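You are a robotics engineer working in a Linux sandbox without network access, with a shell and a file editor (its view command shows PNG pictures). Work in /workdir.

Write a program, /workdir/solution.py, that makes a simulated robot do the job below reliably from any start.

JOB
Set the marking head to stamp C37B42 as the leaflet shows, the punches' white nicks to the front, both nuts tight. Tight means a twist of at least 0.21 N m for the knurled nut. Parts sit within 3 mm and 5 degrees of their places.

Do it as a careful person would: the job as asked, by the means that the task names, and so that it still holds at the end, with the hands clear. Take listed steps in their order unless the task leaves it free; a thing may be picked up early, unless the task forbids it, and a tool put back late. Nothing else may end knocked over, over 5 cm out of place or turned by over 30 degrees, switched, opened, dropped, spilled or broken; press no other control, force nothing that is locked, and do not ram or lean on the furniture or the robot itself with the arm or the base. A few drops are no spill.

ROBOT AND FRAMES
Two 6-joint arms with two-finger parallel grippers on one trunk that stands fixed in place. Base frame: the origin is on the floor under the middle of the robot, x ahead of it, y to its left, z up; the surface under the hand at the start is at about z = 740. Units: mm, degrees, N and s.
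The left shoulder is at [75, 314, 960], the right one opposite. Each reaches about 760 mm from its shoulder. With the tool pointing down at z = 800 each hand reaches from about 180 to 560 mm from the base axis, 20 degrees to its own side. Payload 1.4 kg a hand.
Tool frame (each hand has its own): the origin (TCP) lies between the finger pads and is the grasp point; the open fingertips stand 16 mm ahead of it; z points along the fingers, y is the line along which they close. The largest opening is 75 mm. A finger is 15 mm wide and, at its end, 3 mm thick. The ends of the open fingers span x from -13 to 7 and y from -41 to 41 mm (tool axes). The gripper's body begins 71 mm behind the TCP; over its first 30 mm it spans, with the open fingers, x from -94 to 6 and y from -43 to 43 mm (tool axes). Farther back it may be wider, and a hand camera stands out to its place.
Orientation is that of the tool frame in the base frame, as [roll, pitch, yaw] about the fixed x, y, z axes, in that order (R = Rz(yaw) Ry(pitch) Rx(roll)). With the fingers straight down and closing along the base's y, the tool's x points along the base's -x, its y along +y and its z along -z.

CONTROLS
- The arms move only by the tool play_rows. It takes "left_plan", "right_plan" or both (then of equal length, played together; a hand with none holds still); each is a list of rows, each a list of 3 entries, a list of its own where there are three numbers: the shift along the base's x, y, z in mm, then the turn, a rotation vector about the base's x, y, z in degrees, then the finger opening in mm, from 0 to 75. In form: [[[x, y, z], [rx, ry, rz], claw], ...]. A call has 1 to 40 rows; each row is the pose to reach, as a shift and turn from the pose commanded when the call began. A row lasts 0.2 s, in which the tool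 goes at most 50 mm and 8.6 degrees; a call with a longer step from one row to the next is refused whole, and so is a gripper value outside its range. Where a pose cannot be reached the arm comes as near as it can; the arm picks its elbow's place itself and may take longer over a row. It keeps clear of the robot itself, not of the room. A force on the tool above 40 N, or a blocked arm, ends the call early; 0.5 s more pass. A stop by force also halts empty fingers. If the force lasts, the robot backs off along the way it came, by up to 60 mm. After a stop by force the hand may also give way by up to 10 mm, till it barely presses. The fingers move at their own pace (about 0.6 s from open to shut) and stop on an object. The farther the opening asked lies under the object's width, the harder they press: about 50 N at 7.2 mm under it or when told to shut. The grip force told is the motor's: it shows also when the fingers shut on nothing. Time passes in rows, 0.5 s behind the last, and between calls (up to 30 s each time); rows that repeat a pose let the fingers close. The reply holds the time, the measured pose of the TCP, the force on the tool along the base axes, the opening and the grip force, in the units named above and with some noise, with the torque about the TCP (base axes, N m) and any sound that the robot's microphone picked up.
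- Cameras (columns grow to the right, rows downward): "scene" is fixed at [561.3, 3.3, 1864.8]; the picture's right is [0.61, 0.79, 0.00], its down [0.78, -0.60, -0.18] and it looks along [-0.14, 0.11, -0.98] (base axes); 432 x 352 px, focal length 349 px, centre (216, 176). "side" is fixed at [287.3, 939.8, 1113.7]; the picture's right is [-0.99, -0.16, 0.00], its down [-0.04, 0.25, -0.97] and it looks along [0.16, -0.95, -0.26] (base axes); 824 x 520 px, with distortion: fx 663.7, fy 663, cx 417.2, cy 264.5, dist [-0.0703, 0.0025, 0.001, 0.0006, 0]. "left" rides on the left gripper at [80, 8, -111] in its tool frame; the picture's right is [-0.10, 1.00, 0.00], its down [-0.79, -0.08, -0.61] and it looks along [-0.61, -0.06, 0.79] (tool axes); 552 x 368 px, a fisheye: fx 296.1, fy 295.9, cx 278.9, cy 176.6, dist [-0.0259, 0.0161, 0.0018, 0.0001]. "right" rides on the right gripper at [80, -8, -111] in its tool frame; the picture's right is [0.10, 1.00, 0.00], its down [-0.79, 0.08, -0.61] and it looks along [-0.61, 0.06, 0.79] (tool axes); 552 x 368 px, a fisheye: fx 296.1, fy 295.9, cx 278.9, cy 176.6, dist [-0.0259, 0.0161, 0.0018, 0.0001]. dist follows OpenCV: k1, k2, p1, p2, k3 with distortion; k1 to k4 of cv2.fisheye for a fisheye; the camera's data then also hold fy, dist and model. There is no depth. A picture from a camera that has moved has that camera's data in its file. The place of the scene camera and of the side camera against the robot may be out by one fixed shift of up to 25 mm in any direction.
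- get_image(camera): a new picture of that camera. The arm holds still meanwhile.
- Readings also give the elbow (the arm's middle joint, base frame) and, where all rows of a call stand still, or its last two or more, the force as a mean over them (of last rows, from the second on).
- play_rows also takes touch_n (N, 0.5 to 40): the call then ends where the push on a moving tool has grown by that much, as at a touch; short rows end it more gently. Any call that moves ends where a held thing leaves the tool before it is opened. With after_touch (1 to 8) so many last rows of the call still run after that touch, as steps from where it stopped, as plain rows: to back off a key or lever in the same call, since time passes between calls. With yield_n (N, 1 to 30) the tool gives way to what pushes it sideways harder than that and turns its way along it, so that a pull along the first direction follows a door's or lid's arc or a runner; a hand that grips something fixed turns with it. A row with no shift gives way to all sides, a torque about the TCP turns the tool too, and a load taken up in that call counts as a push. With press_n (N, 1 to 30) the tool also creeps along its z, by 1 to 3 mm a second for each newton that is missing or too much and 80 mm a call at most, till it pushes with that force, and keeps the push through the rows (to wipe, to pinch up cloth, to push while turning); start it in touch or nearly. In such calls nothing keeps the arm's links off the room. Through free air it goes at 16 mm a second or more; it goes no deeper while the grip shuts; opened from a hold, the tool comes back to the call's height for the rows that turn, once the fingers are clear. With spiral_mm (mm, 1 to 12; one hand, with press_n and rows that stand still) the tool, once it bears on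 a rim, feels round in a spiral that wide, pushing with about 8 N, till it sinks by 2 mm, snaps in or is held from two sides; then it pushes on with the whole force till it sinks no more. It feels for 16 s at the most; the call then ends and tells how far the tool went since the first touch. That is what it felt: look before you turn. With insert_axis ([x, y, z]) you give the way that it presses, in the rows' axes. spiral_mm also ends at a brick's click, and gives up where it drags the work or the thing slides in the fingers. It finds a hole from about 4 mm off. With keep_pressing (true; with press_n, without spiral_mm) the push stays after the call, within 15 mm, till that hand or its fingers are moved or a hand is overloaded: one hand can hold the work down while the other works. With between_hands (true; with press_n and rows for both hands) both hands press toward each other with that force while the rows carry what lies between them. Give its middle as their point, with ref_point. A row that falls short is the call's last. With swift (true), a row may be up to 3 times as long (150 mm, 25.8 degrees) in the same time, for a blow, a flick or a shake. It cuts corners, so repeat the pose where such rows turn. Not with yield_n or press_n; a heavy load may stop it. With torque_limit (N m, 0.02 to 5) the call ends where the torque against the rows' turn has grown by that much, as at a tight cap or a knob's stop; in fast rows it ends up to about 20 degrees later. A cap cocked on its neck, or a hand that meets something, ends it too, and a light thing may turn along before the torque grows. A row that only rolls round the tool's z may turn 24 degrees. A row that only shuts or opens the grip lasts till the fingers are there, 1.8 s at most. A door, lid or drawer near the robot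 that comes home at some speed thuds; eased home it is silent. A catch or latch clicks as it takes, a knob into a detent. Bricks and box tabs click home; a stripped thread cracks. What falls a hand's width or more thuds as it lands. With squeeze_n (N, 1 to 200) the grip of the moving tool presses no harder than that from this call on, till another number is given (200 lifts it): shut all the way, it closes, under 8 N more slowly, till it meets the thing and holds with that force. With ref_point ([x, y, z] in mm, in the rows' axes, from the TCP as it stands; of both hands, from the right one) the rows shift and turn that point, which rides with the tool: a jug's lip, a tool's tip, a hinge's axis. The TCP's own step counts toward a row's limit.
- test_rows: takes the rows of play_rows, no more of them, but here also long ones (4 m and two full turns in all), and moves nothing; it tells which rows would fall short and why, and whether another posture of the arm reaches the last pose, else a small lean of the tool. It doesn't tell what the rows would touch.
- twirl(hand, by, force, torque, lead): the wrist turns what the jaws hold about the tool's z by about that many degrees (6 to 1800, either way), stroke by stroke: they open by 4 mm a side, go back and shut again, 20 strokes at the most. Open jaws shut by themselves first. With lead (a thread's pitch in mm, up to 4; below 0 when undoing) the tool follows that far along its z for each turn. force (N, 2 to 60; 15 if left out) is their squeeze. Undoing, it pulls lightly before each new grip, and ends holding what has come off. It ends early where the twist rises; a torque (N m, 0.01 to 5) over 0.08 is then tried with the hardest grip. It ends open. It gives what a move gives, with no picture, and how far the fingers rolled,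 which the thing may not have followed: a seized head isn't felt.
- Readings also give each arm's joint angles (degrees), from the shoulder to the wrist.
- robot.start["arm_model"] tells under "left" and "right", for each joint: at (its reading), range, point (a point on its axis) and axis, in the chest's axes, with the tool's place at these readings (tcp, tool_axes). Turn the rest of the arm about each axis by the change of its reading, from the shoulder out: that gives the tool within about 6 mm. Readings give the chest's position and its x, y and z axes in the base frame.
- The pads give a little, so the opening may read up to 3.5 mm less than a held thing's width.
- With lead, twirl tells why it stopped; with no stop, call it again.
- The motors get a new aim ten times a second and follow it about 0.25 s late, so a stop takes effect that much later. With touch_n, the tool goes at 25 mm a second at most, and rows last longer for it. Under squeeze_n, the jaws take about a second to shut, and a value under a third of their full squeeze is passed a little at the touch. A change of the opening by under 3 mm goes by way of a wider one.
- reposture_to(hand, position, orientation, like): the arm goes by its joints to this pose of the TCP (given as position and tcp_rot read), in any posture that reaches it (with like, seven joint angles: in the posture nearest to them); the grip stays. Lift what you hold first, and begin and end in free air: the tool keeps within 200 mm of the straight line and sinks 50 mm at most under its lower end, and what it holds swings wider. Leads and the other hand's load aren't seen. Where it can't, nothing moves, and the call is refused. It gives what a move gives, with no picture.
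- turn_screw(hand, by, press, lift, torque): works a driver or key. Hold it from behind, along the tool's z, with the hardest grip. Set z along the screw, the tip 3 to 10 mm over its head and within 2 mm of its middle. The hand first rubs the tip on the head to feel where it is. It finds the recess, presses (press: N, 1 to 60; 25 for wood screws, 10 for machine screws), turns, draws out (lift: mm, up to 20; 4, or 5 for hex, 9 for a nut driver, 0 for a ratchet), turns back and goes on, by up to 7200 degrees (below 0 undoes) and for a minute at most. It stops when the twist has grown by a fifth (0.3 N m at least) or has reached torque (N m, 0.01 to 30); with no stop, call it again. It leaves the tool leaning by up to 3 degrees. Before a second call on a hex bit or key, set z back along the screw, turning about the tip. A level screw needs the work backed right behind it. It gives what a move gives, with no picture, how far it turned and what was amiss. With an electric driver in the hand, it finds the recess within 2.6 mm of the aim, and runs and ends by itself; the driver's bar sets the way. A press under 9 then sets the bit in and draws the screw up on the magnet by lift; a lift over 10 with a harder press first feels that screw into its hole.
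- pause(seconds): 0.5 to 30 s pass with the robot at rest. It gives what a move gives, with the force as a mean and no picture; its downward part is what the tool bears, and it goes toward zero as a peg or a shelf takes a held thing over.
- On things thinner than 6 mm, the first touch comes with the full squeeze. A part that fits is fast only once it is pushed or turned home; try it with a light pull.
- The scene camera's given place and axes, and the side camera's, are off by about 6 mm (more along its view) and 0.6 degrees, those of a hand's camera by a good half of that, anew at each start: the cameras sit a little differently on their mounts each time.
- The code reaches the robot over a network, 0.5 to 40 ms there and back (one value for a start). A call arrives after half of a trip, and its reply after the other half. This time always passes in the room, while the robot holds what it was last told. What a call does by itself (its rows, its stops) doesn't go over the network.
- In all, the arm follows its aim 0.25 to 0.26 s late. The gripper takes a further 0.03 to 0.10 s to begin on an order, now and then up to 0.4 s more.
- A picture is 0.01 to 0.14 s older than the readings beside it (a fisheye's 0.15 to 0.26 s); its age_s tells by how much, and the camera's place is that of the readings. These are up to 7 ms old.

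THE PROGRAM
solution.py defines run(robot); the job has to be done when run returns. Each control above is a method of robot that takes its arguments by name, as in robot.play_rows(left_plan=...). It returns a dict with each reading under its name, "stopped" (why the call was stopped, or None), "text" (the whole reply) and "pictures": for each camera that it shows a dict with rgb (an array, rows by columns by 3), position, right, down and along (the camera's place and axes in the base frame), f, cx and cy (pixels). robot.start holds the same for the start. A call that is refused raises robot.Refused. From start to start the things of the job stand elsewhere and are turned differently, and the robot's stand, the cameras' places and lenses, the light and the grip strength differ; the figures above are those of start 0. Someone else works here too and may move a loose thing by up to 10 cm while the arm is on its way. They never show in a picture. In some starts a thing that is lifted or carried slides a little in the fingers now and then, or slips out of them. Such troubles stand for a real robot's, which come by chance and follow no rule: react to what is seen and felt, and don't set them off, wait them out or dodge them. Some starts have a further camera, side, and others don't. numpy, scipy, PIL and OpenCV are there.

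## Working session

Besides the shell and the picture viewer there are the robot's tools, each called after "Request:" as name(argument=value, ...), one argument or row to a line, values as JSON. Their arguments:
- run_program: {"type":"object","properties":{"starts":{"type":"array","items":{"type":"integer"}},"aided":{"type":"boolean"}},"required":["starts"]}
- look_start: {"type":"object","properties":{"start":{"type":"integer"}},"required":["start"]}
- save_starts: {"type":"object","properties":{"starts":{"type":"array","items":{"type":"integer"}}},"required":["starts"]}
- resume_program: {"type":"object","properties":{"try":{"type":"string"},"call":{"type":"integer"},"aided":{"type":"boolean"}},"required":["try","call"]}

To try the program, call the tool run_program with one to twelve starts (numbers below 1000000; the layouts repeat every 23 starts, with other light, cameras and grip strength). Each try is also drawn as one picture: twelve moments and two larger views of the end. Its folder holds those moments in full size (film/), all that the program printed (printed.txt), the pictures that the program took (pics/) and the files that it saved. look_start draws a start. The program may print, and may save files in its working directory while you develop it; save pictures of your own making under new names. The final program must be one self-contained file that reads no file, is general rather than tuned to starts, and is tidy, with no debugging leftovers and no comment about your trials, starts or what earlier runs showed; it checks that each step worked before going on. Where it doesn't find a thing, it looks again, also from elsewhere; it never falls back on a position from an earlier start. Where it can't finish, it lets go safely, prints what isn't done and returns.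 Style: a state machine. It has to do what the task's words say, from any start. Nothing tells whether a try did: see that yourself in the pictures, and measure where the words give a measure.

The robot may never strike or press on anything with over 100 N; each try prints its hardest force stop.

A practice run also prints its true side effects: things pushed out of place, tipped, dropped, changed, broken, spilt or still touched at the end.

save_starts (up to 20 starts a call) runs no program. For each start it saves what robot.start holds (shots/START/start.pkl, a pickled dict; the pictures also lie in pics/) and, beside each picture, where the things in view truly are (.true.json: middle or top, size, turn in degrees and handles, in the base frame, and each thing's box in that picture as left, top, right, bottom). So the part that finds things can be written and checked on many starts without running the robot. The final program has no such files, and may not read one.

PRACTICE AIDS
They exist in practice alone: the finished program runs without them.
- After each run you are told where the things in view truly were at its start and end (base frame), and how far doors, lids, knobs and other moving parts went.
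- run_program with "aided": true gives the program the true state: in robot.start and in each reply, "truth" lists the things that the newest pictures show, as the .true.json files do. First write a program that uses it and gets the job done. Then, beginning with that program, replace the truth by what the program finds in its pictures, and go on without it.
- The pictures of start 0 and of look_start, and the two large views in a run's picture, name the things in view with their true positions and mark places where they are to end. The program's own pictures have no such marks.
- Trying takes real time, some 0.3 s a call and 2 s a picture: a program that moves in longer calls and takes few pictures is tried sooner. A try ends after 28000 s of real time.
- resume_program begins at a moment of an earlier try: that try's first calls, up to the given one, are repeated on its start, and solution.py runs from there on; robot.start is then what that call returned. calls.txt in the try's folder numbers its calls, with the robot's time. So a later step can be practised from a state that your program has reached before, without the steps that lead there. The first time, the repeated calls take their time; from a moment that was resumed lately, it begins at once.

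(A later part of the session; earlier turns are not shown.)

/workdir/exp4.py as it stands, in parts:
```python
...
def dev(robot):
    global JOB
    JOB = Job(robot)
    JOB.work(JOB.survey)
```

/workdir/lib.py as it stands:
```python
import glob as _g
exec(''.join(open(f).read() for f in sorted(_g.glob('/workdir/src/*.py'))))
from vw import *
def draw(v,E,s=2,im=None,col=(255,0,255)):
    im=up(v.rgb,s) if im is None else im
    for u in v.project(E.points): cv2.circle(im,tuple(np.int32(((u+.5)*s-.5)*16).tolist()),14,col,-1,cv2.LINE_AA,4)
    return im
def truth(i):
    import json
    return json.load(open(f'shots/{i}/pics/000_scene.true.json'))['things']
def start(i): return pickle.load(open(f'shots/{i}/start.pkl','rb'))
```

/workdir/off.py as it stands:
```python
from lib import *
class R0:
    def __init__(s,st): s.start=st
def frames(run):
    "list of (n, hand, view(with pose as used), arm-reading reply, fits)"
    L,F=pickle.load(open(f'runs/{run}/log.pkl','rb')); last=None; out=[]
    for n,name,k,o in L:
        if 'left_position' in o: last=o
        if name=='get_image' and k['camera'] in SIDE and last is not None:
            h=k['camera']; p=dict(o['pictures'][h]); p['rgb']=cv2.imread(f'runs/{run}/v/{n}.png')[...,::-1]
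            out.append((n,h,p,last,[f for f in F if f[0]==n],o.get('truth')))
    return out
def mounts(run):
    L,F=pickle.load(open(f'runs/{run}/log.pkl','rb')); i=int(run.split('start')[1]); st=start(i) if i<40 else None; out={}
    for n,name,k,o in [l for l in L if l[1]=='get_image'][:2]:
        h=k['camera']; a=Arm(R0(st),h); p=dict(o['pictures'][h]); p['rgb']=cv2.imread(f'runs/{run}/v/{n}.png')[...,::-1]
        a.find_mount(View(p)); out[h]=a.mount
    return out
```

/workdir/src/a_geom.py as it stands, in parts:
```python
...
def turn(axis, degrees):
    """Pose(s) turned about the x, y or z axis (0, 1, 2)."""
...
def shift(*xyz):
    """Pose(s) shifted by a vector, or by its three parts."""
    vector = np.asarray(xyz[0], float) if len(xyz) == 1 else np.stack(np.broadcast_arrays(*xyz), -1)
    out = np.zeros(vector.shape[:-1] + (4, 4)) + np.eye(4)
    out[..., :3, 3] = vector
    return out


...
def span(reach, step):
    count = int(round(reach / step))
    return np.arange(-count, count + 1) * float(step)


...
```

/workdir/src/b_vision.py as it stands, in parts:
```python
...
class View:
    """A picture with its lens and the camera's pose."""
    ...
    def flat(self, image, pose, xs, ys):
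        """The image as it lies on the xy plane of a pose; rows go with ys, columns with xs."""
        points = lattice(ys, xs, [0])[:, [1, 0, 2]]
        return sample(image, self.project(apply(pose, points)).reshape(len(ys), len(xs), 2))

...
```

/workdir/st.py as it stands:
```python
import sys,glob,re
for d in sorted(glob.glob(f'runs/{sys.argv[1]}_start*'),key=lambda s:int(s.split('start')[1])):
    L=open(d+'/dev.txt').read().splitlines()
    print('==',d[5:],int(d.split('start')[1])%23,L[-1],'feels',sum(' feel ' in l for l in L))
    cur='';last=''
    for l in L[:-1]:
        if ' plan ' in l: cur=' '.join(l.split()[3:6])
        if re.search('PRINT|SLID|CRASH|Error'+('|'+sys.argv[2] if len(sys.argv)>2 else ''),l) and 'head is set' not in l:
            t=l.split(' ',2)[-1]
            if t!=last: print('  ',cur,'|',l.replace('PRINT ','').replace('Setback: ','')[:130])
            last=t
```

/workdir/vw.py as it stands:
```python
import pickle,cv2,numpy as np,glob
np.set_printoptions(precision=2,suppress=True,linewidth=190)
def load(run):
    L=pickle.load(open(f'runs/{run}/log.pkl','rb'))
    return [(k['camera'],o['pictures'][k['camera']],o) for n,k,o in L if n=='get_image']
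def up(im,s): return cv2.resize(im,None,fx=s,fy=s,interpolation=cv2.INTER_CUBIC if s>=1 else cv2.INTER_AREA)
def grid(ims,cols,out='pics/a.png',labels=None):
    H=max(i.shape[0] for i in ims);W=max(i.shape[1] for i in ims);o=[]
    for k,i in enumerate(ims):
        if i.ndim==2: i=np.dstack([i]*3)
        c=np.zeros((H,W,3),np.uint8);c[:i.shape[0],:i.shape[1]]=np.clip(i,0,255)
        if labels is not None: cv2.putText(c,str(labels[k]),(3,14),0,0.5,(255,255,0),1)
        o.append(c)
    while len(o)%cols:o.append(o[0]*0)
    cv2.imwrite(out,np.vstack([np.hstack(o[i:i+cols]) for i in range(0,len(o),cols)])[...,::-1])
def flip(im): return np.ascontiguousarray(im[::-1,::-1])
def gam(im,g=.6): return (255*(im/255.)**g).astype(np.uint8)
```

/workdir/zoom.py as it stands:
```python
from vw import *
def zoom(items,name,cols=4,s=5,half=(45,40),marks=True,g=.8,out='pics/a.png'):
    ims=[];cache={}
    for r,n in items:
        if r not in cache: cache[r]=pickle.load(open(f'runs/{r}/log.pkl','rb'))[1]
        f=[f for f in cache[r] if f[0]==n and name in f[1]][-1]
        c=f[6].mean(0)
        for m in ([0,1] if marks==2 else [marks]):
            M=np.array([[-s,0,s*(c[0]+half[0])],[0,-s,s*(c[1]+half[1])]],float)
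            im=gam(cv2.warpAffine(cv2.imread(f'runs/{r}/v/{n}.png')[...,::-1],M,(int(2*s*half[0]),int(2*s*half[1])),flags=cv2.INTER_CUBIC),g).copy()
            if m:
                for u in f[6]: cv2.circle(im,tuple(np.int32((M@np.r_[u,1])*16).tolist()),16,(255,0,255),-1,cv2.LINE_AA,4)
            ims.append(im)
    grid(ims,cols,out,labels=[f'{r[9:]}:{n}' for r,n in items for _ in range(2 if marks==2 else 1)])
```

Request:
run_program(
  starts=[0,2,4,5,6,7,9,10,12,13,14,15],
  aided=true,
)

```text
start 0: the program ran to its end; ended at 488 s after 318 calls; force stops 0; side effects: none; picture: runs/018_start0/film.png
truly, at the start (base frame, mm): letter c punch middle [440.0, 279.0, 770.0], turned -78.0 degrees; figure three punch middle [483.0, 329.0, 770.0], turned -78.0 degrees; figure seven punch middle [416.0, 397.0, 770.0], turned -78.0 degrees; letter b punch middle [432.0, 319.0, 770.0], turned -78.0 degrees; figure four punch middle [491.0, 290.0, 770.0], turned -78.0 degrees; figure two punch middle [475.0, 368.0, 770.0], turned -78.0 degrees; stripper plate middle [611.0, -155.0, 758.0], turned -75.0 degrees; buffer sleeve middle [689.0, 67.0, 748.0], turned -163.0 degrees; buffer sleeve middle [600.0, 47.0, 748.0], turned 27.0 degrees; knurled nut middle [520.0, -105.0, 747.0], turned 92.0 degrees; knurled nut middle [492.0, -273.0, 747.0], turned -55.0 degrees; figure eight punch middle [424.0, 358.0, 770.0], turned -78.0 degrees; figure one punch middle [467.0, 407.0, 770.0], turned -78.0 degrees; type block middle [458.0, 324.0, 750.0], turned -78.0 degrees; letter h punch middle [448.0, 240.0, 770.0], turned -78.0 degrees; figure five punch middle [499.0, 251.0, 770.0], turned -78.0 degrees
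truly, at the end (base frame, mm): letter c punch middle [505.0, 51.0, 808.0], turned -90.0 degrees; figure three punch middle [505.0, 71.0, 808.0], turned -90.0 degrees; figure seven punch middle [505.0, 90.0, 808.0], turned -90.0 degrees; letter b punch middle [505.0, 110.0, 808.0], turned -89.0 degrees; figure four punch middle [505.0, 130.0, 808.0], turned -89.0 degrees; figure two punch middle [505.0, 149.0, 808.0], turned -90.0 degrees; stripper plate middle [611.0, -155.0, 758.0], turned -75.0 degrees; buffer sleeve middle [505.0, 18.0, 814.0], turned -123.0 degrees; buffer sleeve middle [600.0, 47.0, 748.0], turned 27.0 degrees; knurled nut middle [520.0, -105.0, 747.0], turned 92.0 degrees; knurled nut middle [492.0, -273.0, 747.0], turned -55.0 degrees; plate rest middle [611.0, -155.0, 747.0], turned -75.0 degrees; leaflet middle [827.0, 56.0, 873.0], turned -88.0 degrees; figure five punch middle [499.0, 251.0, 770.0], turned -78.0 degrees; letter h punch middle [448.0, 240.0, 770.0], turned -78.0 degrees; type block middle [457.0, 324.0, 750.0], turned -78.0 degrees
Not done: sleeve, plate, nut, nut.

start 2: the program ran to its end; ended at 89 s after 58 calls; force stops 0; side effects: type c is still touched; picture: runs/018_start2/film.png
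truly, at the start (base frame, mm): letter c punch middle [411.0, 302.0, 770.0], turned -114.0 degrees; figure three punch middle [474.0, 317.0, 770.0], turned -114.0 degrees; figure seven punch middle [459.0, 412.0, 770.0], turned -114.0 degrees; letter b punch middle [427.0, 338.0, 770.0], turned -114.0 degrees; figure four punch middle [458.0, 281.0, 770.0], turned -114.0 degrees; figure two punch middle [491.0, 354.0, 770.0], turned -114.0 degrees; stripper plate middle [578.0, -98.0, 758.0], turned -85.0 degrees; buffer sleeve middle [404.0, 89.0, 748.0], turned -169.0 degrees; buffer sleeve middle [426.0, -34.0, 748.0], turned 23.0 degrees; knurled nut middle [409.0, -208.0, 747.0], turned -55.0 degrees; knurled nut middle [477.0, -284.0, 747.0], turned -113.0 degrees; letter h punch middle [394.0, 265.0, 770.0], turned -114.0 degrees; figure five punch middle [442.0, 244.0, 770.0], turned -114.0 degrees; type block middle [451.0, 328.0, 750.0], turned -114.0 degrees; figure eight punch middle [443.0, 375.0, 770.0], turned -114.0 degrees; figure one punch middle [507.0, 390.0, 770.0], turned -114.0 degrees
truly, at the end (base frame, mm): letter c punch middle [411.0, 303.0, 817.0], turned -113.0 degrees; figure three punch middle [474.0, 317.0, 770.0], turned -114.0 degrees; figure seven punch middle [459.0, 412.0, 770.0], turned -114.0 degrees; letter b punch middle [427.0, 338.0, 770.0], turned -114.0 degrees; figure four punch middle [458.0, 281.0, 770.0], turned -114.0 degrees; figure two punch middle [491.0, 354.0, 770.0], turned -114.0 degrees; stripper plate middle [578.0, -98.0, 758.0], turned -85.0 degrees; buffer sleeve middle [404.0, 89.0, 748.0], turned -169.0 degrees; buffer sleeve middle [426.0, -34.0, 748.0], turned 23.0 degrees; knurled nut middle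 [409.0, -208.0, 747.0], turned -55.0 degrees; knurled nut middle [477.0, -284.0, 747.0], turned -113.0 degrees; letter h punch middle [394.0, 265.0, 770.0], turned -114.0 degrees; figure five punch middle [442.0, 244.0, 770.0], turned -114.0 degrees; type block middle [451.0, 328.0, 750.0], turned -114.0 degrees; figure eight punch middle [443.0, 375.0, 770.0], turned -114.0 degrees; figure one punch middle [507.0, 390.0, 770.0], turned -114.0 degrees
Not done: punch C, punch 3, punch 7, punch B, punch 4, punch 2, sleeve, sleeve, plate, nut, nut.

start 4: the program ran to its end; ended at 313 s after 197 calls; force stops 0; side effects: none; picture: runs/018_start4/film.png
truly, at the start (base frame, mm): letter c punch middle [460.0, 206.0, 770.0], turned -53.0 degrees; figure three punch middle [477.0, 270.0, 770.0], turned -53.0 degrees; figure seven punch middle [387.0, 302.0, 770.0], turned -53.0 degrees; letter b punch middle [436.0, 238.0, 770.0], turned -53.0 degrees; figure four punch middle [502.0, 238.0, 770.0], turned -53.0 degrees; figure two punch middle [453.0, 301.0, 770.0], turned -53.0 degrees; stripper plate middle [608.0, -269.0, 758.0], turned -87.0 degrees; buffer sleeve middle [610.0, 173.0, 748.0], turned 41.0 degrees; buffer sleeve middle [676.0, 24.0, 748.0], turned 162.0 degrees; knurled nut middle [488.0, -158.0, 747.0], turned -85.0 degrees; knurled nut middle [490.0, -319.0, 747.0], turned -58.0 degrees; figure one punch middle [429.0, 333.0, 770.0], turned -53.0 degrees; figure eight punch middle [412.0, 270.0, 770.0], turned -53.0 degrees; type block middle [457.0, 254.0, 750.0], turned -53.0 degrees; letter h punch middle [484.0, 174.0, 770.0], turned -53.0 degrees; plate rest middle [608.0, -269.0, 747.0], turned -87.0 degrees
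truly, at the end (base frame, mm): letter c punch middle [505.0, -49.0, 808.0], turned -90.0 degrees; figure three punch middle [505.0, -29.0, 808.0], turned -90.0 degrees; figure seven punch middle [505.0, -10.0, 808.0], turned -90.0 degrees; letter b punch middle [505.0, 10.0, 808.0], turned -90.0 degrees; figure four punch middle [505.0, 30.0, 808.0], turned -89.0 degrees; figure two punch middle [505.0, 49.0, 808.0], turned -90.0 degrees; stripper plate middle [608.0, -269.0, 758.0], turned -87.0 degrees; buffer sleeve middle [610.0, 173.0, 748.0], turned 41.0 degrees; buffer sleeve middle [676.0, 24.0, 748.0], turned 162.0 degrees; knurled nut middle [488.0, -158.0, 747.0], turned -85.0 degrees; knurled nut middle [490.0, -319.0, 747.0], turned -58.0 degrees; letter h punch middle [484.0, 175.0, 770.0], turned -53.0 degrees; figure five punch middle [526.0, 206.0, 770.0], turned -53.0 degrees; type block middle [457.0, 254.0, 750.0], turned -53.0 degrees; figure eight punch middle [412.0, 270.0, 770.0], turned -53.0 degrees; figure one punch middle [429.0, 333.0, 770.0], turned -53.0 degrees
Not done: punch 2, sleeve, sleeve, plate, nut, nut.

start 5: the program ran to its end; ended at 441 s after 251 calls; force stops 0; side effects: none; picture: runs/018_start5/film.png
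truly, at the start (base frame, mm): letter c punch middle [488.0, 144.0, 770.0], turned -83.0 degrees; figure three punch middle [535.0, 190.0, 770.0], turned -83.0 degrees; figure seven punch middle [474.0, 263.0, 770.0], turned -83.0 degrees; letter b punch middle [484.0, 184.0, 770.0], turned -83.0 degrees; figure four punch middle [540.0, 150.0, 770.0], turned -83.0 degrees; figure two punch middle [531.0, 229.0, 770.0], turned -83.0 degrees; stripper plate middle [645.0, -310.0, 758.0], turned -98.0 degrees; buffer sleeve middle [586.0, 40.0, 748.0], turned 56.0 degrees; buffer sleeve middle [621.0, -137.0, 748.0], turned 110.0 degrees; knurled nut middle [508.0, -367.0, 747.0], turned -99.0 degrees; knurled nut middle [388.0, -409.0, 747.0], turned -103.0 degrees; figure eight punch middle [479.0, 223.0, 770.0], turned -83.0 degrees; figure one punch middle [526.0, 269.0, 770.0], turned -83.0 degrees; letter h punch middle [493.0, 104.0, 770.0], turned -83.0 degrees; type block middle [509.0, 187.0, 750.0], turned -83.0 degrees
truly, at the end (base frame, mm): letter c punch middle [505.0, -149.0, 808.0], turned -90.0 degrees; figure three punch middle [505.0, -129.0, 808.0], turned -90.0 degrees; figure seven punch middle [505.0, -109.0, 808.0], turned -89.0 degrees; letter b punch middle [505.0, -90.0, 808.0], turned -90.0 degrees; figure four punch middle [505.0, -70.0, 808.0], turned -90.0 degrees; figure two punch middle [505.0, -51.0, 808.0], turned -90.0 degrees; stripper plate middle [645.0, -310.0, 758.0], turned -98.0 degrees; buffer sleeve middle [520.0, 0.0, 748.0], turned 59.0 degrees; buffer sleeve middle [505.0, -182.0, 814.0], turned 84.0 degrees; knurled nut middle [508.0, -367.0, 747.0], turned -99.0 degrees; knurled nut middle [388.0, -409.0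, 747.0], turned -103.0 degrees; letter h punch middle [493.0, 104.0, 770.0], turned -83.0 degrees; figure five punch middle [544.0, 110.0, 770.0], turned -83.0 degrees; type block middle [509.0, 187.0, 750.0], turned -83.0 degrees; figure eight punch middle [479.0, 223.0, 770.0], turned -83.0 degrees; figure one punch middle [526.0, 269.0, 770.0], turned -83.0 degrees
Not done: sleeve, plate, nut, nut.

start 6: the program ran to its end; ended at 465 s after 298 calls; force stops 0; side effects: none; picture: runs/018_start6/film.png
truly, at the start (base frame, mm): letter c punch middle [516.0, 119.0, 770.0], turned -87.0 degrees; figure three punch middle [566.0, 161.0, 770.0], turned -87.0 degrees; figure seven punch middle [510.0, 239.0, 770.0], turned -87.0 degrees; letter b punch middle [514.0, 159.0, 770.0], turned -87.0 degrees; figure four punch middle [568.0, 121.0, 770.0], turned -87.0 degrees; figure two punch middle [564.0, 201.0, 770.0], turned -87.0 degrees; stripper plate middle [618.0, -311.0, 758.0], turned -64.0 degrees; buffer sleeve middle [476.0, -382.0, 748.0], turned 45.0 degrees; buffer sleeve middle [583.0, -97.0, 748.0], turned -116.0 degrees; knurled nut middle [492.0, -228.0, 747.0], turned -59.0 degrees; knurled nut middle [417.0, -319.0, 747.0], turned 100.0 degrees; letter h punch middle [518.0, 79.0, 770.0], turned -87.0 degrees; figure eight punch middle [512.0, 199.0, 770.0], turned -87.0 degrees; figure one punch middle [562.0, 241.0, 770.0], turned -87.0 degrees; figure five punch middle [569.0, 81.0, 770.0], turned -87.0 degrees; plate rest middle [618.0, -311.0, 747.0], turned -64.0 degrees
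truly, at the end (base frame, mm): letter c punch middle [505.0, -99.0, 808.0], turned -90.0 degrees; figure three punch middle [505.0, -79.0, 808.0], turned -90.0 degrees; figure seven punch middle [505.0, -60.0, 808.0], turned -90.0 degrees; letter b punch middle [505.0, -40.0, 808.0], turned -89.0 degrees; figure four punch middle [505.0, -20.0, 808.0], turned -90.0 degrees; figure two punch middle [505.0, -1.0, 808.0], turned -90.0 degrees; stripper plate middle [618.0, -311.0, 758.0], turned -64.0 degrees; buffer sleeve middle [505.0, -132.0, 814.0], turned 56.0 degrees; buffer sleeve middle [583.0, -97.0, 748.0], turned -116.0 degrees; knurled nut middle [492.0, -228.0, 747.0], turned -59.0 degrees; knurled nut middle [417.0, -319.0, 747.0], turned 100.0 degrees; figure five punch middle [569.0, 81.0, 770.0], turned -87.0 degrees; letter h punch middle [517.0, 79.0, 770.0], turned -87.0 degrees; plate rest middle [618.0, -311.0, 747.0], turned -64.0 degrees; leaflet middle [810.0, -139.0, 873.0], turned -89.0 degrees; type block middle [539.0, 160.0, 750.0], turned -87.0 degrees
Not done: sleeve, plate, nut, nut.

start 7: the program ran to its end; ended at 622 s after 422 calls; force stops 0; side effects: none; picture: runs/018_start7/film.png
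truly, at the start (base frame, mm): letter c punch middle [527.0, 235.0, 770.0], turned -76.0 degrees; figure three punch middle [568.0, 286.0, 770.0], turned -76.0 degrees; figure seven punch middle [498.0, 351.0, 770.0], turned -76.0 degrees; letter b punch middle [518.0, 274.0, 770.0], turned -76.0 degrees; figure four punch middle [578.0, 248.0, 770.0], turned -76.0 degrees; figure two punch middle [558.0, 325.0, 770.0], turned -76.0 degrees; stripper plate middle [583.0, -206.0, 758.0], turned -98.0 degrees; buffer sleeve middle [444.0, -215.0, 748.0], turned -106.0 degrees; buffer sleeve middle [474.0, -81.0, 748.0], turned -83.0 degrees; knurled nut middle [494.0, -273.0, 747.0], turned -122.0 degrees; knurled nut middle [417.0, -265.0, 747.0], turned 102.0 degrees; figure eight punch middle [508.0, 312.0, 770.0], turned -76.0 degrees; figure one punch middle [549.0, 364.0, 770.0], turned -76.0 degrees; type block middle [543.0, 280.0, 750.0], turned -76.0 degrees
truly, at the end (base frame, mm): letter c punch middle [505.0, 1.0, 808.0], turned -90.0 degrees; figure three punch middle [505.0, 21.0, 808.0], turned -90.0 degrees; figure seven punch middle [505.0, 40.0, 808.0], turned -90.0 degrees; letter b punch middle [505.0, 60.0, 808.0], turned -89.0 degrees; figure four punch middle [505.0, 79.0, 808.0], turned -90.0 degrees; figure two punch middle [505.0, 95.0, 825.0], turned -90.0 degrees; stripper plate middle [583.0, -206.0, 758.0], turned -98.0 degrees; buffer sleeve middle [444.0, -215.0, 748.0], turned -106.0 degrees; buffer sleeve middle [474.0, -81.0, 748.0], turned -83.0 degrees; knurled nut middle [494.0, -273.0, 747.0], turned -122.0 degrees; knurled nut middle [417.0, -265.0, 747.0], turned 102.0 degrees; plate rest middle [583.0, -206.0, 747.0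], turned -98.0 degrees; figure eight punch middle [508.0, 312.0, 770.0], turned -76.0 degrees; figure one punch middle [548.0, 364.0, 770.0], turned -76.0 degrees; type block middle [543.0, 280.0, 750.0], turned -76.0 degrees; letter h punch middle [537.0, 196.0, 770.0], turned -76.0 degrees
Not done: punch 2, sleeve, sleeve, plate, nut, nut.

start 9: the program ran to its end; ended at 1303 s after 689 calls; force stops 0; side effects: none; picture: runs/018_start9/film.png
truly, at the start (base frame, mm): letter c punch middle [464.0, 218.0, 770.0], turned -54.0 degrees; figure three punch middle [483.0, 281.0, 770.0], turned -54.0 degrees; figure seven punch middle [394.0, 316.0, 770.0], turned -54.0 degrees; letter b punch middle [440.0, 251.0, 770.0], turned -54.0 degrees; figure four punch middle [506.0, 248.0, 770.0], turned -54.0 degrees; figure two punch middle [459.0, 313.0, 770.0], turned -54.0 degrees; stripper plate middle [600.0, -235.0, 758.0], turned -96.0 degrees; buffer sleeve middle [643.0, -61.0, 748.0], turned -61.0 degrees; buffer sleeve middle [708.0, -144.0, 748.0], turned 12.0 degrees; knurled nut middle [358.0, -72.0, 747.0], turned 89.0 degrees; knurled nut middle [399.0, -301.0, 747.0], turned 77.0 degrees; figure one punch middle [436.0, 346.0, 770.0], turned -54.0 degrees; figure eight punch middle [417.0, 283.0, 770.0], turned -54.0 degrees; type block middle [461.0, 266.0, 750.0], turned -54.0 degrees; plate rest middle [600.0, -235.0, 747.0], turned -96.0 degrees; letter h punch middle [487.0, 186.0, 770.0], turned -54.0 degrees
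truly, at the end (base frame, mm): letter c punch middle [505.0, 1.0, 808.0], turned -90.0 degrees; figure three punch middle [505.0, 21.0, 808.0], turned -90.0 degrees; figure seven punch middle [505.0, 41.0, 808.0], turned -90.0 degrees; letter b punch middle [505.0, 60.0, 808.0], turned -90.0 degrees; figure four punch middle [505.0, 80.0, 808.0], turned -89.0 degrees; figure two punch middle [505.0, 99.0, 808.0], turned -90.0 degrees; stripper plate middle [505.0, 49.0, 826.0], turned -90.0 degrees; buffer sleeve middle [505.0, 132.0, 814.0], turned -4.0 degrees; buffer sleeve middle [505.0, -32.0, 814.0], turned 48.0 degrees; knurled nut middle [505.0, -32.0, 837.0], turned 68.0 degrees; knurled nut middle [505.0, 132.0, 837.0], turned 30.0 degrees; letter h punch middle [487.0, 186.0, 770.0], turned -54.0 degrees; figure five punch middle [529.0, 216.0, 770.0], turned -54.0 degrees; type block middle [461.0, 266.0, 750.0], turned -54.0 degrees; figure eight punch middle [417.0, 283.0, 770.0], turned -54.0 degrees; figure one punch middle [436.0, 346.0, 770.0], turned -54.0 degrees
Not done: nut.

start 10: the program ran to its end; ended at 512 s after 308 calls; force stops 0; side effects: none; picture: runs/018_start10/film.png
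truly, at the start (base frame, mm): letter c punch middle [501.0, 128.0, 770.0], turned -67.0 degrees; figure three punch middle [533.0, 185.0, 770.0], turned -67.0 degrees; figure seven punch middle [455.0, 239.0, 770.0], turned -67.0 degrees; letter b punch middle [485.0, 165.0, 770.0], turned -67.0 degrees; figure four punch middle [549.0, 149.0, 770.0], turned -67.0 degrees; figure two punch middle [518.0, 222.0, 770.0], turned -67.0 degrees; stripper plate middle [611.0, -332.0, 758.0], turned -119.0 degrees; buffer sleeve middle [370.0, -62.0, 748.0], turned 73.0 degrees; buffer sleeve middle [324.0, -165.0, 748.0], turned -82.0 degrees; knurled nut middle [375.0, -280.0, 747.0], turned -76.0 degrees; knurled nut middle [438.0, -473.0, 747.0], turned -155.0 degrees; figure one punch middle [503.0, 259.0, 770.0], turned -67.0 degrees; figure eight punch middle [470.0, 202.0, 770.0], turned -67.0 degrees; plate rest middle [611.0, -332.0, 747.0], turned -119.0 degrees; letter h punch middle [516.0, 92.0, 770.0], turned -67.0 degrees; type block middle [509.0, 175.0, 750.0], turned -67.0 degrees
truly, at the end (base frame, mm): letter c punch middle [505.0, -149.0, 808.0], turned -90.0 degrees; figure three punch middle [505.0, -129.0, 808.0], turned -90.0 degrees; figure seven punch middle [505.0, -110.0, 808.0], turned -90.0 degrees; letter b punch middle [505.0, -90.0, 808.0], turned -90.0 degrees; figure four punch middle [505.0, -70.0, 808.0], turned -90.0 degrees; figure two punch middle [505.0, -51.0, 808.0], turned -91.0 degrees; stripper plate middle [611.0, -332.0, 758.0], turned -119.0 degrees; buffer sleeve middle [505.0, -183.0, 814.0], turned 36.0 degrees; buffer sleeve middle [281.0, -127.0, 748.0], turned -90.0 degrees; knurled nut middle [375.0,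 -280.0, 747.0], turned -76.0 degrees; knurled nut middle [438.0, -473.0, 747.0], turned -155.0 degrees; letter h punch middle [516.0, 92.0, 770.0], turned -67.0 degrees; figure five punch middle [564.0, 112.0, 770.0], turned -67.0 degrees; figure eight punch middle [470.0, 202.0, 770.0], turned -67.0 degrees; type block middle [509.0, 175.0, 750.0], turned -67.0 degrees; plate rest middle [611.0, -332.0, 747.0], turned -119.0 degrees
Not done: sleeve, plate, nut, nut.

start 12: the program ran to its end; ended at 440 s after 340 calls; force stops 0; side effects: none; picture: runs/018_start12/film.png
truly, at the start (base frame, mm): letter c punch middle [401.0, 188.0, 770.0], turned -105.0 degrees; figure three punch middle [462.0, 213.0, 770.0], turned -105.0 degrees; figure seven punch middle [433.0, 304.0, 770.0], turned -105.0 degrees; letter b punch middle [412.0, 227.0, 770.0], turned -105.0 degrees; figure four punch middle [452.0, 174.0, 770.0], turned -105.0 degrees; figure two punch middle [472.0, 252.0, 770.0], turned -105.0 degrees; stripper plate middle [601.0, -279.0, 758.0], turned -84.0 degrees; buffer sleeve middle [599.0, 17.0, 748.0], turned -81.0 degrees; buffer sleeve middle [402.0, -395.0, 748.0], turned -89.0 degrees; knurled nut middle [506.0, -191.0, 747.0], turned -108.0 degrees; knurled nut middle [530.0, -441.0, 747.0], turned 51.0 degrees; figure eight punch middle [422.0, 265.0, 770.0], turned -105.0 degrees; figure one punch middle [483.0, 290.0, 770.0], turned -105.0 degrees; type block middle [437.0, 220.0, 750.0], turned -105.0 degrees; plate rest middle [601.0, -279.0, 747.0], turned -84.0 degrees; letter h punch middle [391.0, 149.0, 770.0], turned -105.0 degrees
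truly, at the end (base frame, mm): letter c punch middle [401.0, 189.0, 770.0], turned -107.0 degrees; figure three punch middle [462.0, 213.0, 770.0], turned -105.0 degrees; figure seven punch middle [433.0, 304.0, 770.0], turned -105.0 degrees; letter b punch middle [412.0, 227.0, 770.0], turned -105.0 degrees; figure four punch middle [452.0, 174.0, 770.0], turned -105.0 degrees; figure two punch middle [472.0, 252.0, 770.0], turned -105.0 degrees; stripper plate middle [601.0, -279.0, 758.0], turned -84.0 degrees; buffer sleeve middle [599.0, 17.0, 748.0], turned -81.0 degrees; buffer sleeve middle [402.0, -395.0, 748.0], turned -89.0 degrees; knurled nut middle [506.0, -191.0, 747.0], turned -108.0 degrees; knurled nut middle [530.0, -441.0, 747.0], turned 51.0 degrees; plate rest middle [601.0, -279.0, 747.0], turned -84.0 degrees; figure eight punch middle [422.0, 265.0, 770.0], turned -105.0 degrees; figure one punch middle [483.0, 290.0, 770.0], turned -105.0 degrees; letter h punch middle [391.0, 149.0, 770.0], turned -105.0 degrees; type block middle [437.0, 220.0, 750.0], turned -105.0 degrees
Not done: punch C, punch 3, punch 7, punch B, punch 4, punch 2, sleeve, sleeve, plate, nut, nut.

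start 13: the program ran to its end; ended at 344 s after 215 calls; force stops 0; side effects: none; picture: runs/018_start13/film.png
truly, at the start (base frame, mm): letter c punch middle [425.0, 166.0, 770.0], turned -70.0 degrees; figure three punch middle [460.0, 221.0, 770.0], turned -70.0 degrees; figure seven punch middle [383.0, 278.0, 770.0], turned -70.0 degrees; letter b punch middle [411.0, 203.0, 770.0], turned -70.0 degrees; figure four punch middle [473.0, 184.0, 770.0], turned -70.0 degrees; figure two punch middle [446.0, 259.0, 770.0], turned -70.0 degrees; stripper plate middle [633.0, -278.0, 758.0], turned -94.0 degrees; buffer sleeve middle [617.0, 86.0, 748.0], turned -8.0 degrees; buffer sleeve middle [434.0, -208.0, 748.0], turned -83.0 degrees; knurled nut middle [494.0, -235.0, 747.0], turned 162.0 degrees; knurled nut middle [605.0, -443.0, 747.0], turned 21.0 degrees; figure one punch middle [432.0, 296.0, 770.0], turned -70.0 degrees; figure eight punch middle [397.0, 241.0, 770.0], turned -70.0 degrees; type block middle [435.0, 212.0, 750.0], turned -70.0 degrees; letter h punch middle [438.0, 128.0, 770.0], turned -70.0 degrees; figure five punch middle [487.0, 146.0, 770.0], turned -70.0 degrees
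truly, at the end (base frame, mm): letter c punch middle [505.0, -99.0, 808.0], turned -90.0 degrees; figure three punch middle [505.0, -79.0, 808.0], turned -90.0 degrees; figure seven punch middle [505.0, -60.0, 808.0], turned -90.0 degrees; letter b punch middle [505.0, -40.0, 808.0], turned -90.0 degrees; figure four punch middle [505.0, -21.0, 808.0], turned -90.0 degrees; figure two punch middle [505.0, -1.0, 808.0], turned -90.0 degrees; stripper plate middle [633.0, -278.0, 758.0], turned -94.0 degrees; buffer sleeve middle [617.0, 86.0, 748.0], turned -8.0 degrees; buffer sleeve middle [434.0, -208.0, 748.0], turned -83.0 degrees; knurled nut middle [494.0, -235.0, 747.0], turned 162.0 degrees; knurled nut middle [605.0, -443.0, 747.0], turned 21.0 degrees; letter h punch middle [438.0, 128.0, 770.0], turned -70.0 degrees; figure five punch middle [487.0, 146.0, 770.0], turned -70.0 degrees; type block middle [435.0, 212.0, 750.0], turned -70.0 degrees; figure eight punch middle [397.0, 241.0, 770.0], turned -70.0 degrees; figure one punch middle [432.0, 296.0, 770.0], turned -70.0 degrees
Not done: punch 2, sleeve, sleeve, plate, nut, nut.

start 14: the program ran to its end; ended at 1161 s after 627 calls; force stops 0; side effects: none; picture: runs/018_start14/film.png
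truly, at the start (base frame, mm): letter c punch middle [460.0, 181.0, 770.0], turned -101.0 degrees; figure three punch middle [519.0, 211.0, 770.0], turned -101.0 degrees; figure seven punch middle [483.0, 299.0, 770.0], turned -101.0 degrees; letter b punch middle [468.0, 221.0, 770.0], turned -101.0 degrees; figure four punch middle [511.0, 171.0, 770.0], turned -101.0 degrees; figure two punch middle [527.0, 250.0, 770.0], turned -101.0 degrees; stripper plate middle [605.0, -273.0, 758.0], turned -108.0 degrees; buffer sleeve middle [408.0, -374.0, 748.0], turned 134.0 degrees; buffer sleeve middle [412.0, -37.0, 748.0], turned -108.0 degrees; knurled nut middle [416.0, -236.0, 747.0], turned -61.0 degrees; knurled nut middle [541.0, -437.0, 747.0], turned -130.0 degrees; figure eight punch middle [476.0, 260.0, 770.0], turned -101.0 degrees; figure one punch middle [534.0, 289.0, 770.0], turned -101.0 degrees; letter h punch middle [453.0, 142.0, 770.0], turned -101.0 degrees; plate rest middle [605.0, -273.0, 747.0], turned -108.0 degrees; figure five punch middle [504.0, 132.0, 770.0], turned -101.0 degrees
truly, at the end (base frame, mm): letter c punch middle [505.0, -49.0, 808.0], turned -90.0 degrees; figure three punch middle [505.0, -29.0, 808.0], turned -90.0 degrees; figure seven punch middle [505.0, -9.0, 808.0], turned -90.0 degrees; letter b punch middle [505.0, 10.0, 808.0], turned -90.0 degrees; figure four punch middle [505.0, 30.0, 808.0], turned -90.0 degrees; figure two punch middle [505.0, 49.0, 808.0], turned -90.0 degrees; stripper plate middle [505.0, 0.0, 826.0], turned -90.0 degrees; buffer sleeve middle [505.0, -82.0, 814.0], turned 144.0 degrees; buffer sleeve middle [505.0, 82.0, 814.0], turned -80.0 degrees; knurled nut middle [505.0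, 82.0, 837.0], turned -25.0 degrees; knurled nut middle [505.0, -82.0, 837.0], turned -78.0 degrees; figure eight punch middle [475.0, 260.0, 770.0], turned -101.0 degrees; figure one punch middle [534.0, 289.0, 770.0], turned -101.0 degrees; letter h punch middle [452.0, 142.0, 770.0], turned -101.0 degrees; type block middle [493.0, 216.0, 750.0], turned -101.0 degrees; figure five punch middle [503.0, 132.0, 770.0], turned -101.0 degrees
The head is set to C37B42, and both nuts are tight.

start 15: the program ran to its end; ended at 67 s after 44 calls; force stops 0; side effects: type c is still touched; picture: runs/018_start15/film.png
truly, at the start (base frame, mm): letter c punch middle [447.0, 233.0, 770.0], turned -120.0 degrees; figure three punch middle [512.0, 242.0, 770.0], turned -120.0 degrees; figure seven punch middle [507.0, 337.0, 770.0], turned -120.0 degrees; letter b punch middle [467.0, 268.0, 770.0], turned -120.0 degrees; figure four punch middle [492.0, 207.0, 770.0], turned -120.0 degrees; figure two punch middle [532.0, 277.0, 770.0], turned -120.0 degrees; stripper plate middle [606.0, -159.0, 758.0], turned -100.0 degrees; buffer sleeve middle [431.0, 104.0, 748.0], turned 168.0 degrees; buffer sleeve middle [461.0, -361.0, 748.0], turned -96.0 degrees; knurled nut middle [561.0, -331.0, 747.0], turned 23.0 degrees; knurled nut middle [588.0, -454.0, 747.0], turned 139.0 degrees; figure eight punch middle [487.0, 303.0, 770.0], turned -120.0 degrees; letter h punch middle [427.0, 199.0, 770.0], turned -120.0 degrees; type block middle [489.0, 255.0, 750.0], turned -120.0 degrees; figure one punch middle [552.0, 311.0, 770.0], turned -120.0 degrees; figure five punch middle [472.0, 173.0, 770.0], turned -120.0 degrees
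truly, at the end (base frame, mm): letter c punch middle [446.0, 234.0, 817.0], turned -120.0 degrees; figure three punch middle [512.0, 242.0, 770.0], turned -120.0 degrees; figure seven punch middle [507.0, 337.0, 770.0], turned -120.0 degrees; letter b punch middle [467.0, 268.0, 770.0], turned -120.0 degrees; figure four punch middle [492.0, 207.0, 770.0], turned -120.0 degrees; figure two punch middle [532.0, 277.0, 770.0], turned -120.0 degrees; stripper plate middle [606.0, -159.0, 758.0], turned -100.0 degrees; buffer sleeve middle [431.0, 104.0, 748.0], turned 168.0 degrees; buffer sleeve middle [461.0, -361.0, 748.0], turned -96.0 degrees; knurled nut middle [561.0, -331.0, 747.0], turned 23.0 degrees; knurled nut middle [588.0, -454.0, 747.0], turned 139.0 degrees; letter h punch middle [427.0, 199.0, 770.0], turned -120.0 degrees; figure five punch middle [472.0, 173.0, 770.0], turned -120.0 degrees; type block middle [489.0, 255.0, 750.0], turned -120.0 degrees; figure eight punch middle [487.0, 303.0, 770.0], turned -120.0 degrees; figure one punch middle [552.0, 311.0, 770.0], turned -120.0 degrees
Not done: punch C, punch 3, punch 7, punch B, punch 4, punch 2, sleeve, sleeve, plate, nut, nut.
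```

```bash
cd /workdir && python st.py 018
```

```text
== 018_start0 0 318 488s real 451 cpu 20 pics 74 feels 11
   punch 4 left | 173 278s the punch 4 is not down.
   punch 2 left | 201 324s the punch 2 is not down.
   sleeve left True | 232 373s SLID? 0.57 [0.03 0.02 0.07 0 0.01 0]
   sleeve left True | 247 402s the sleeve is not where it was.
   sleeve left True | 284 448s the sleeve is not between the fingers.
   sleeve left True | 294 461s the sleeve is not where it was.
   sleeve left True | 318 488s Not done: sleeve, plate, nut, nut.
== 018_start2 2 58 88s real 95 cpu 10 pics 15 feels 0
   punch C left | 58 88s no free way for the left hand.
   punch C left | 58 88s Not done: punch C, punch 3, punch 7, punch B, punch 4, punch 2, sleeve, sleeve, plate, nut, nut.
== 018_start4 4 197 313s real 330 cpu 10 pics 48 feels 8
   punch B left | 129 212s the punch B is not down.
   punch 2 left | 181 304s the punch 2 is not down.
   punch 2 left | 197 313s Not done: punch 2, sleeve, sleeve, plate, nut, nut.
== 018_start5 5 251 441s real 378 cpu 26 pics 56 feels 10
   punch 3 left | 95 167s the punch 3 is not down.
   punch 7 left | 120 208s the punch 7 is not down.
   punch 4 left | 172 296s the punch 4 is not down.
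   sleeve left True | 236 408s the sleeve is not where it was.
   sleeve left True | 251 441s no free way for the left hand.
   sleeve left True | 251 441s Not done: sleeve, plate, nut, nut.
== 018_start6 6 298 465s real 387 cpu 18 pics 67 feels 9
   punch B left | 135 224s the punch B is not down.
   sleeve right True | 225 378s the sleeve is not where it was.
   sleeve right True | 298 465s Not done: sleeve, plate, nut, nut.
== 018_start7 7 422 622s real 497 cpu 13 pics 113 feels 9
   punch 2 left | 172 285s SLID? 0.54 [0.18 0.05 0.18 0.02 0.23 -0.01]
   punch 2 left | 189 311s the punch 2 is not down.
   punch 2 left | 205 331s the punch 2 is not in its place.
   punch 2 left | 240 376s the punch 2 is not in sight.
   punch 2 left | 422 622s Not done: punch 2, sleeve, sleeve, plate, nut, nut.
== 018_start9 9 689 1303s real 1083 cpu 42 pics 134 feels 17
   punch 3 left | 82 125s SLID? 0.53 [0.04 -0.09 0.04 0.01 0.04 -0.04]
   sleeve right True | 238 386s the sleeve is not down.
   nut right True | 449 806s SLID? 0.45 [0.01 0.04 0.36 -0.07 0.01 -0]
   nut right True | 477 874s SLID? 0.59 [0.01 -0.02 0.01 0.12 -0.02 -0]
   nut right True | 497 912s the nut is not in its place.
   nut left True | 505 927s the nut is not where it was.
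   nut left True | 517 943s the nut is not between the fingers.
   nut left True | 546 986s the fingers missed the nut.
   nut left True | 587 1062s the nut is not seen on its stud.
   nut left True | 689 1303s the left arm cannot reach.
   nut left True | 689 1303s Not done: nut.
== 018_start10 10 308 512s real 409 cpu 23 pics 64 feels 8
   punch 3 right | 93 157s the punch 3 is not down.
   sleeve right True | 255 449s the right arm stopped: out of reach.
   sleeve right True | 308 512s Not done: sleeve, plate, nut, nut.
== 018_start12 12 340 440s real 358 cpu 8 pics 101 feels 0
   punch C left | 52 74s the left arm stopped: stopped in row 11 (left hand): the held thing left the tool; the commanded pose is now the measured o
   punch C left | 88 117s the punch C is not in sight.
   punch C left | 340 440s Not done: punch C, punch 3, punch 7, punch B, punch 4, punch 2, sleeve, sleeve, plate, nut, nut.
== 018_start13 13 215 344s real 319 cpu 11 pics 52 feels 7
   punch 3 left | 99 170s the punch 3 is not down.
   punch 2 left | 199 335s the punch 2 is not down.
   punch 2 left | 215 344s Not done: punch 2, sleeve, sleeve, plate, nut, nut.
== 018_start14 14 627 1161s real 993 cpu 27 pics 115 feels 24
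== 018_start15 15 44 67s real 69 cpu 9 pics 11 feels 0
   punch C left | 44 67s no free way for the left hand.
   punch C left | 44 67s Not done: punch C, punch 3, punch 7, punch B, punch 4, punch 2, sleeve, sleeve, plate, nut, nut.
```

```bash
cd /workdir && grep -h "stands punch" runs/018_*/dev.txt | awk '{printf "%s:%s/%s/%s ", $5,$6,$7,$8}' ; echo; sed -n '/plan punch 2/,$p' runs/018_start7/dev.txt | cut -c1-170 | head -22; grep -h -B1 "not down" runs/018_start{0,4,13}/dev.txt | grep stands | head -8; python - <<'E'
from zoom import *
zoom([('018_start0',173),('018_start0',201),('018_start4',129),('018_start4',181),('018_start13',99),('018_start7',172)],'punch',cols=6,s=3,half=(42,50),marks=2)
E
```

```text
C:1.0/24/0.74 3:0.83/24/0.91 7:0.88/24/0.72 B:0.83/24/1.0 4:0.88/26/2.2 4:0.88/26/2.3 4:0.88/25/1.6 2:0.84/32/10.4 2:0.78/32/10.8 2:0.88/24/1.1 C:1.0/24/0.6 3:0.67/30/7.5 3:0.65/34/13.2 3:1.0/24/0.5 7:1.0/24/0.73 B:1.0/24/0.62 4:0.92/24/0.96 2:1.0/24/0.89 C:1.0/24/0.75 3:0.63/30/9.1 3:0.83/24/0.78 7:0.83/24/0.93 B:0.88/24/0.6 4:0.79/24/0.39 2:0.8/30/9.5 2:0.8/30/9.4 2:0.73/30/9.5 2:0.83/30/9.4 2:0.83/30/9.4 2:0.8/30/9.5 2:0.83/30/9.4 2:0.8/30/9.4 2:0.7/30/9.5 C:0.88/24/0.94 3:0.88/24/0.85 7:0.88/24/1.1 B:0.75/24/0.27 4:0.71/24/0.56 2:0.75/24/0.56 C:0.96/24/0.77 3:0.88/24/0.87 7:0.92/24/1.2 B:0.73/30/9.1 B:0.83/24/0.48 4:0.75/24/0.72 2:0.69/32/9.7 2:0.69/32/9.9 2:0.68/31/9.5 2:0.7/30/9.3 2:0.7/30/9.5 2:0.75/32/9.9 2:0.68/31/9.5 2:0.66/32/9.9 2:0.69/32/9.9 C:0.92/24/0.6 3:0.7/30/9.1 3:0.96/24/0.61 7:0.63/30/7.9 7:0.88/24/0.81 B:0.79/24/0.68 4:0.66/32/10.8 4:0.92/24/0.74 2:0.83/24/0.59 C:0.88/24/0.73 3:1.0/24/0.51 7:0.79/24/0.72 B:0.57/30/8.9 B:0.79/24/0.8 4:0.79/24/0.58 2:0.71/24/0.65 C:1.0/24/0.72 3:0.83/24/0.41 7:0.83/24/0.72 B:0.83/24/0.86 4:0.83/24/0.75 2:0.46/26/4.0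 2:0.42/33/17.0 2:0.57/28/6.0 2:0.56/27/4.0 2:0.5/28/4.2 2:0.38/34/17.8 2:0.5/26/3.8 2:0.5/24/1.1 C:1.0/24/0.46 3:0.79/24/0.68 7:0.83/24/0.55 B:0.88/24/0.8 4:0.88/24/0.46 2:0.88/24/0.94 
158 262s plan punch 2 left True lean 15.0 0 merit 0.98 0.95 [550.9 328.8 739.9] 14 0
162 269s locate block 18 0.99 154 [-0.39 1.3 -0.94 0.16 0.38 0.13]
166 274s locate block 5 0.99 166 [-0.52 -0.65 0.16 0.19 0.23 -0.03]
167 275s take [0.99 166] [549.5 329.4 739.6] error [-0.72 -0.76 -1.0 -0.02 -0.31 0.05] gap 15.4
172 285s SLID? 0.54 [0.18 0.05 0.18 0.02 0.23 -0.01]
172 285s look [0.93 134] part 0.85 40 [-0.46 -4.1 -10.0 -1.7 0.24 -1.6] rel [0.27 0.3 44.9 -0.05 0.26 0.05]
175 288s look [0.94 131] part 0.81 43 [0.1 0.03 0.02 -0.04 0.09 0.03] rel [-0.37 -0.82 24.5 -0.31 0.17 -0.02]
176 292s feel 0 [-2.4 -3.0 14.2 -0.63 0.33 -0.02] depth 5.8
181 299s stands punch 2 0.46 26 4.0
185 305s stands punch 2 0.42 33 17.0
189 311s stands punch 2 0.57 28 6.0
189 311s PRINT Setback: the punch 2 is not down.
189 311s TRUTH [[[505.0 95.0 825.0] -90.0 19]]
191 312s stands punch 2 0.56 27 4.0
191 312s PRINT Setback: the punch 2 is not down.
191 312s TRUTH [[[505.0 95.0 825.0] -90.0 19]]
193 313s stands punch 2 0.5 28 4.2
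197 319s stands punch 2 0.38 34 17.8
201 325s stands punch 2 0.5 26 3.8
205 331s stands punch 2 0.5 24 1.1
205 331s PRINT Setback: the punch 2 is not in its place.
205 331s TRUTH [[[505.0 95.0 825.0] -90.0 19]]
173 278s stands punch 4 0.88 26 2.2
175 279s stands punch 4 0.88 26 2.3
201 324s stands punch 2 0.84 32 10.4
203 325s stands punch 2 0.78 32 10.8
129 212s stands punch B 0.73 30 9.1
181 304s stands punch 2 0.69 32 9.7
183 305s stands punch 2 0.69 32 9.9
185 306s stands punch 2 0.68 31 9.5
```

View /workdir/pics/a.png

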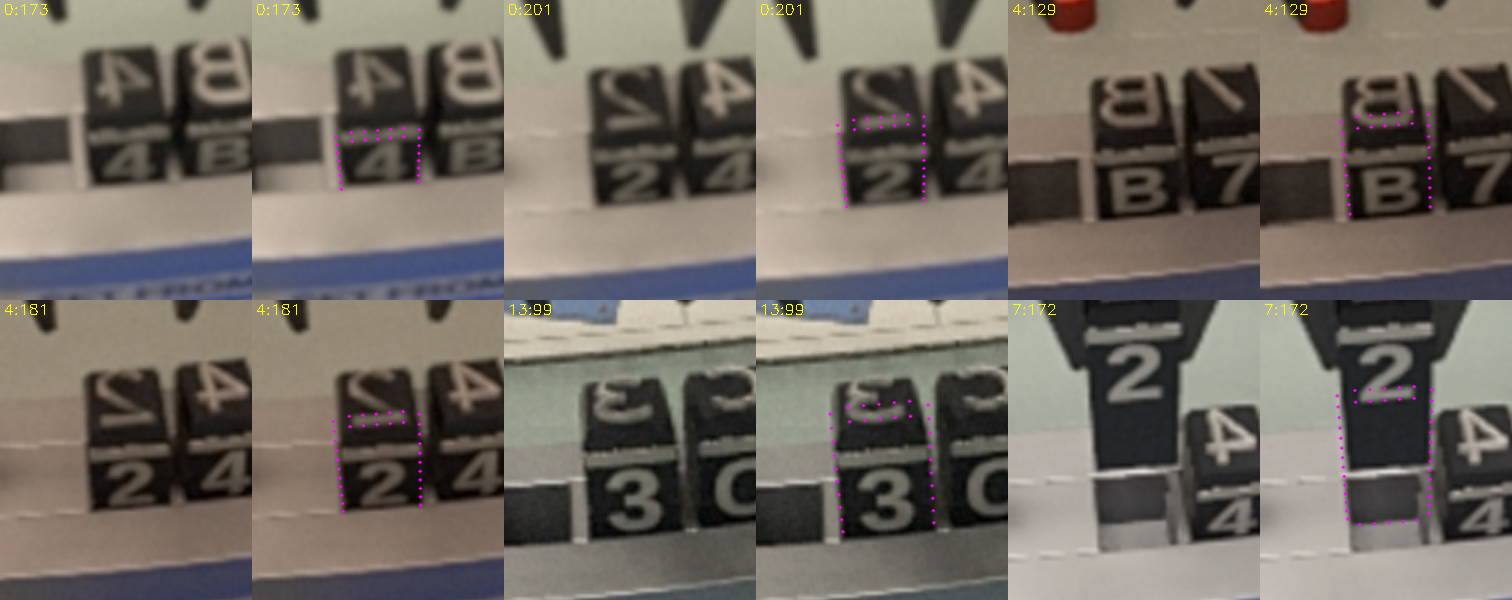

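```bash
cd /workdir && cat >> off.py <<'E'

def views(run):
    "n -> (view with final pose used and gripper mask, fits, hand, gap)"
    out={}
    for n,h,p,last,F,T in frames(run):
        if F: 
            v=View(p); v.pose=F[-1][2]; out[n]=(v,F,h,last[h+'_finger_gap'])
    return out
def lines(run,word):
    return [l.split() for l in open(f'runs/{run}/dev.txt') if word in l]
E
python - <<'E'
from off import *
ims=[];tops=[]
for r in ('018_start14','018_start9'):
    V=views(r)
    for l in lines(r,'stands punch'):
        v,F,h,g=V[int(l[0])]; P=F[-1][3]@shift(0,0,-float(l[-1]))
        ims.append(v.flat(v.rgb,P@shift(0,-10,0)@turn(0,90),span(10,.125),np.arange(48,18,-.125)))
        tops.append(v.flat(v.rgb,P@shift(0,0,44),span(10,.125),-span(15,.125)))
for a in ims+tops:
    a[::40,:6]=(255,0,0); a[:6,::40]=(255,0,0)
grid([gam(a,.8) for a in ims[:6]+ims[6:9]+tops[:6]+tops[6:9]],9)
E
```

```text
(no output)
```

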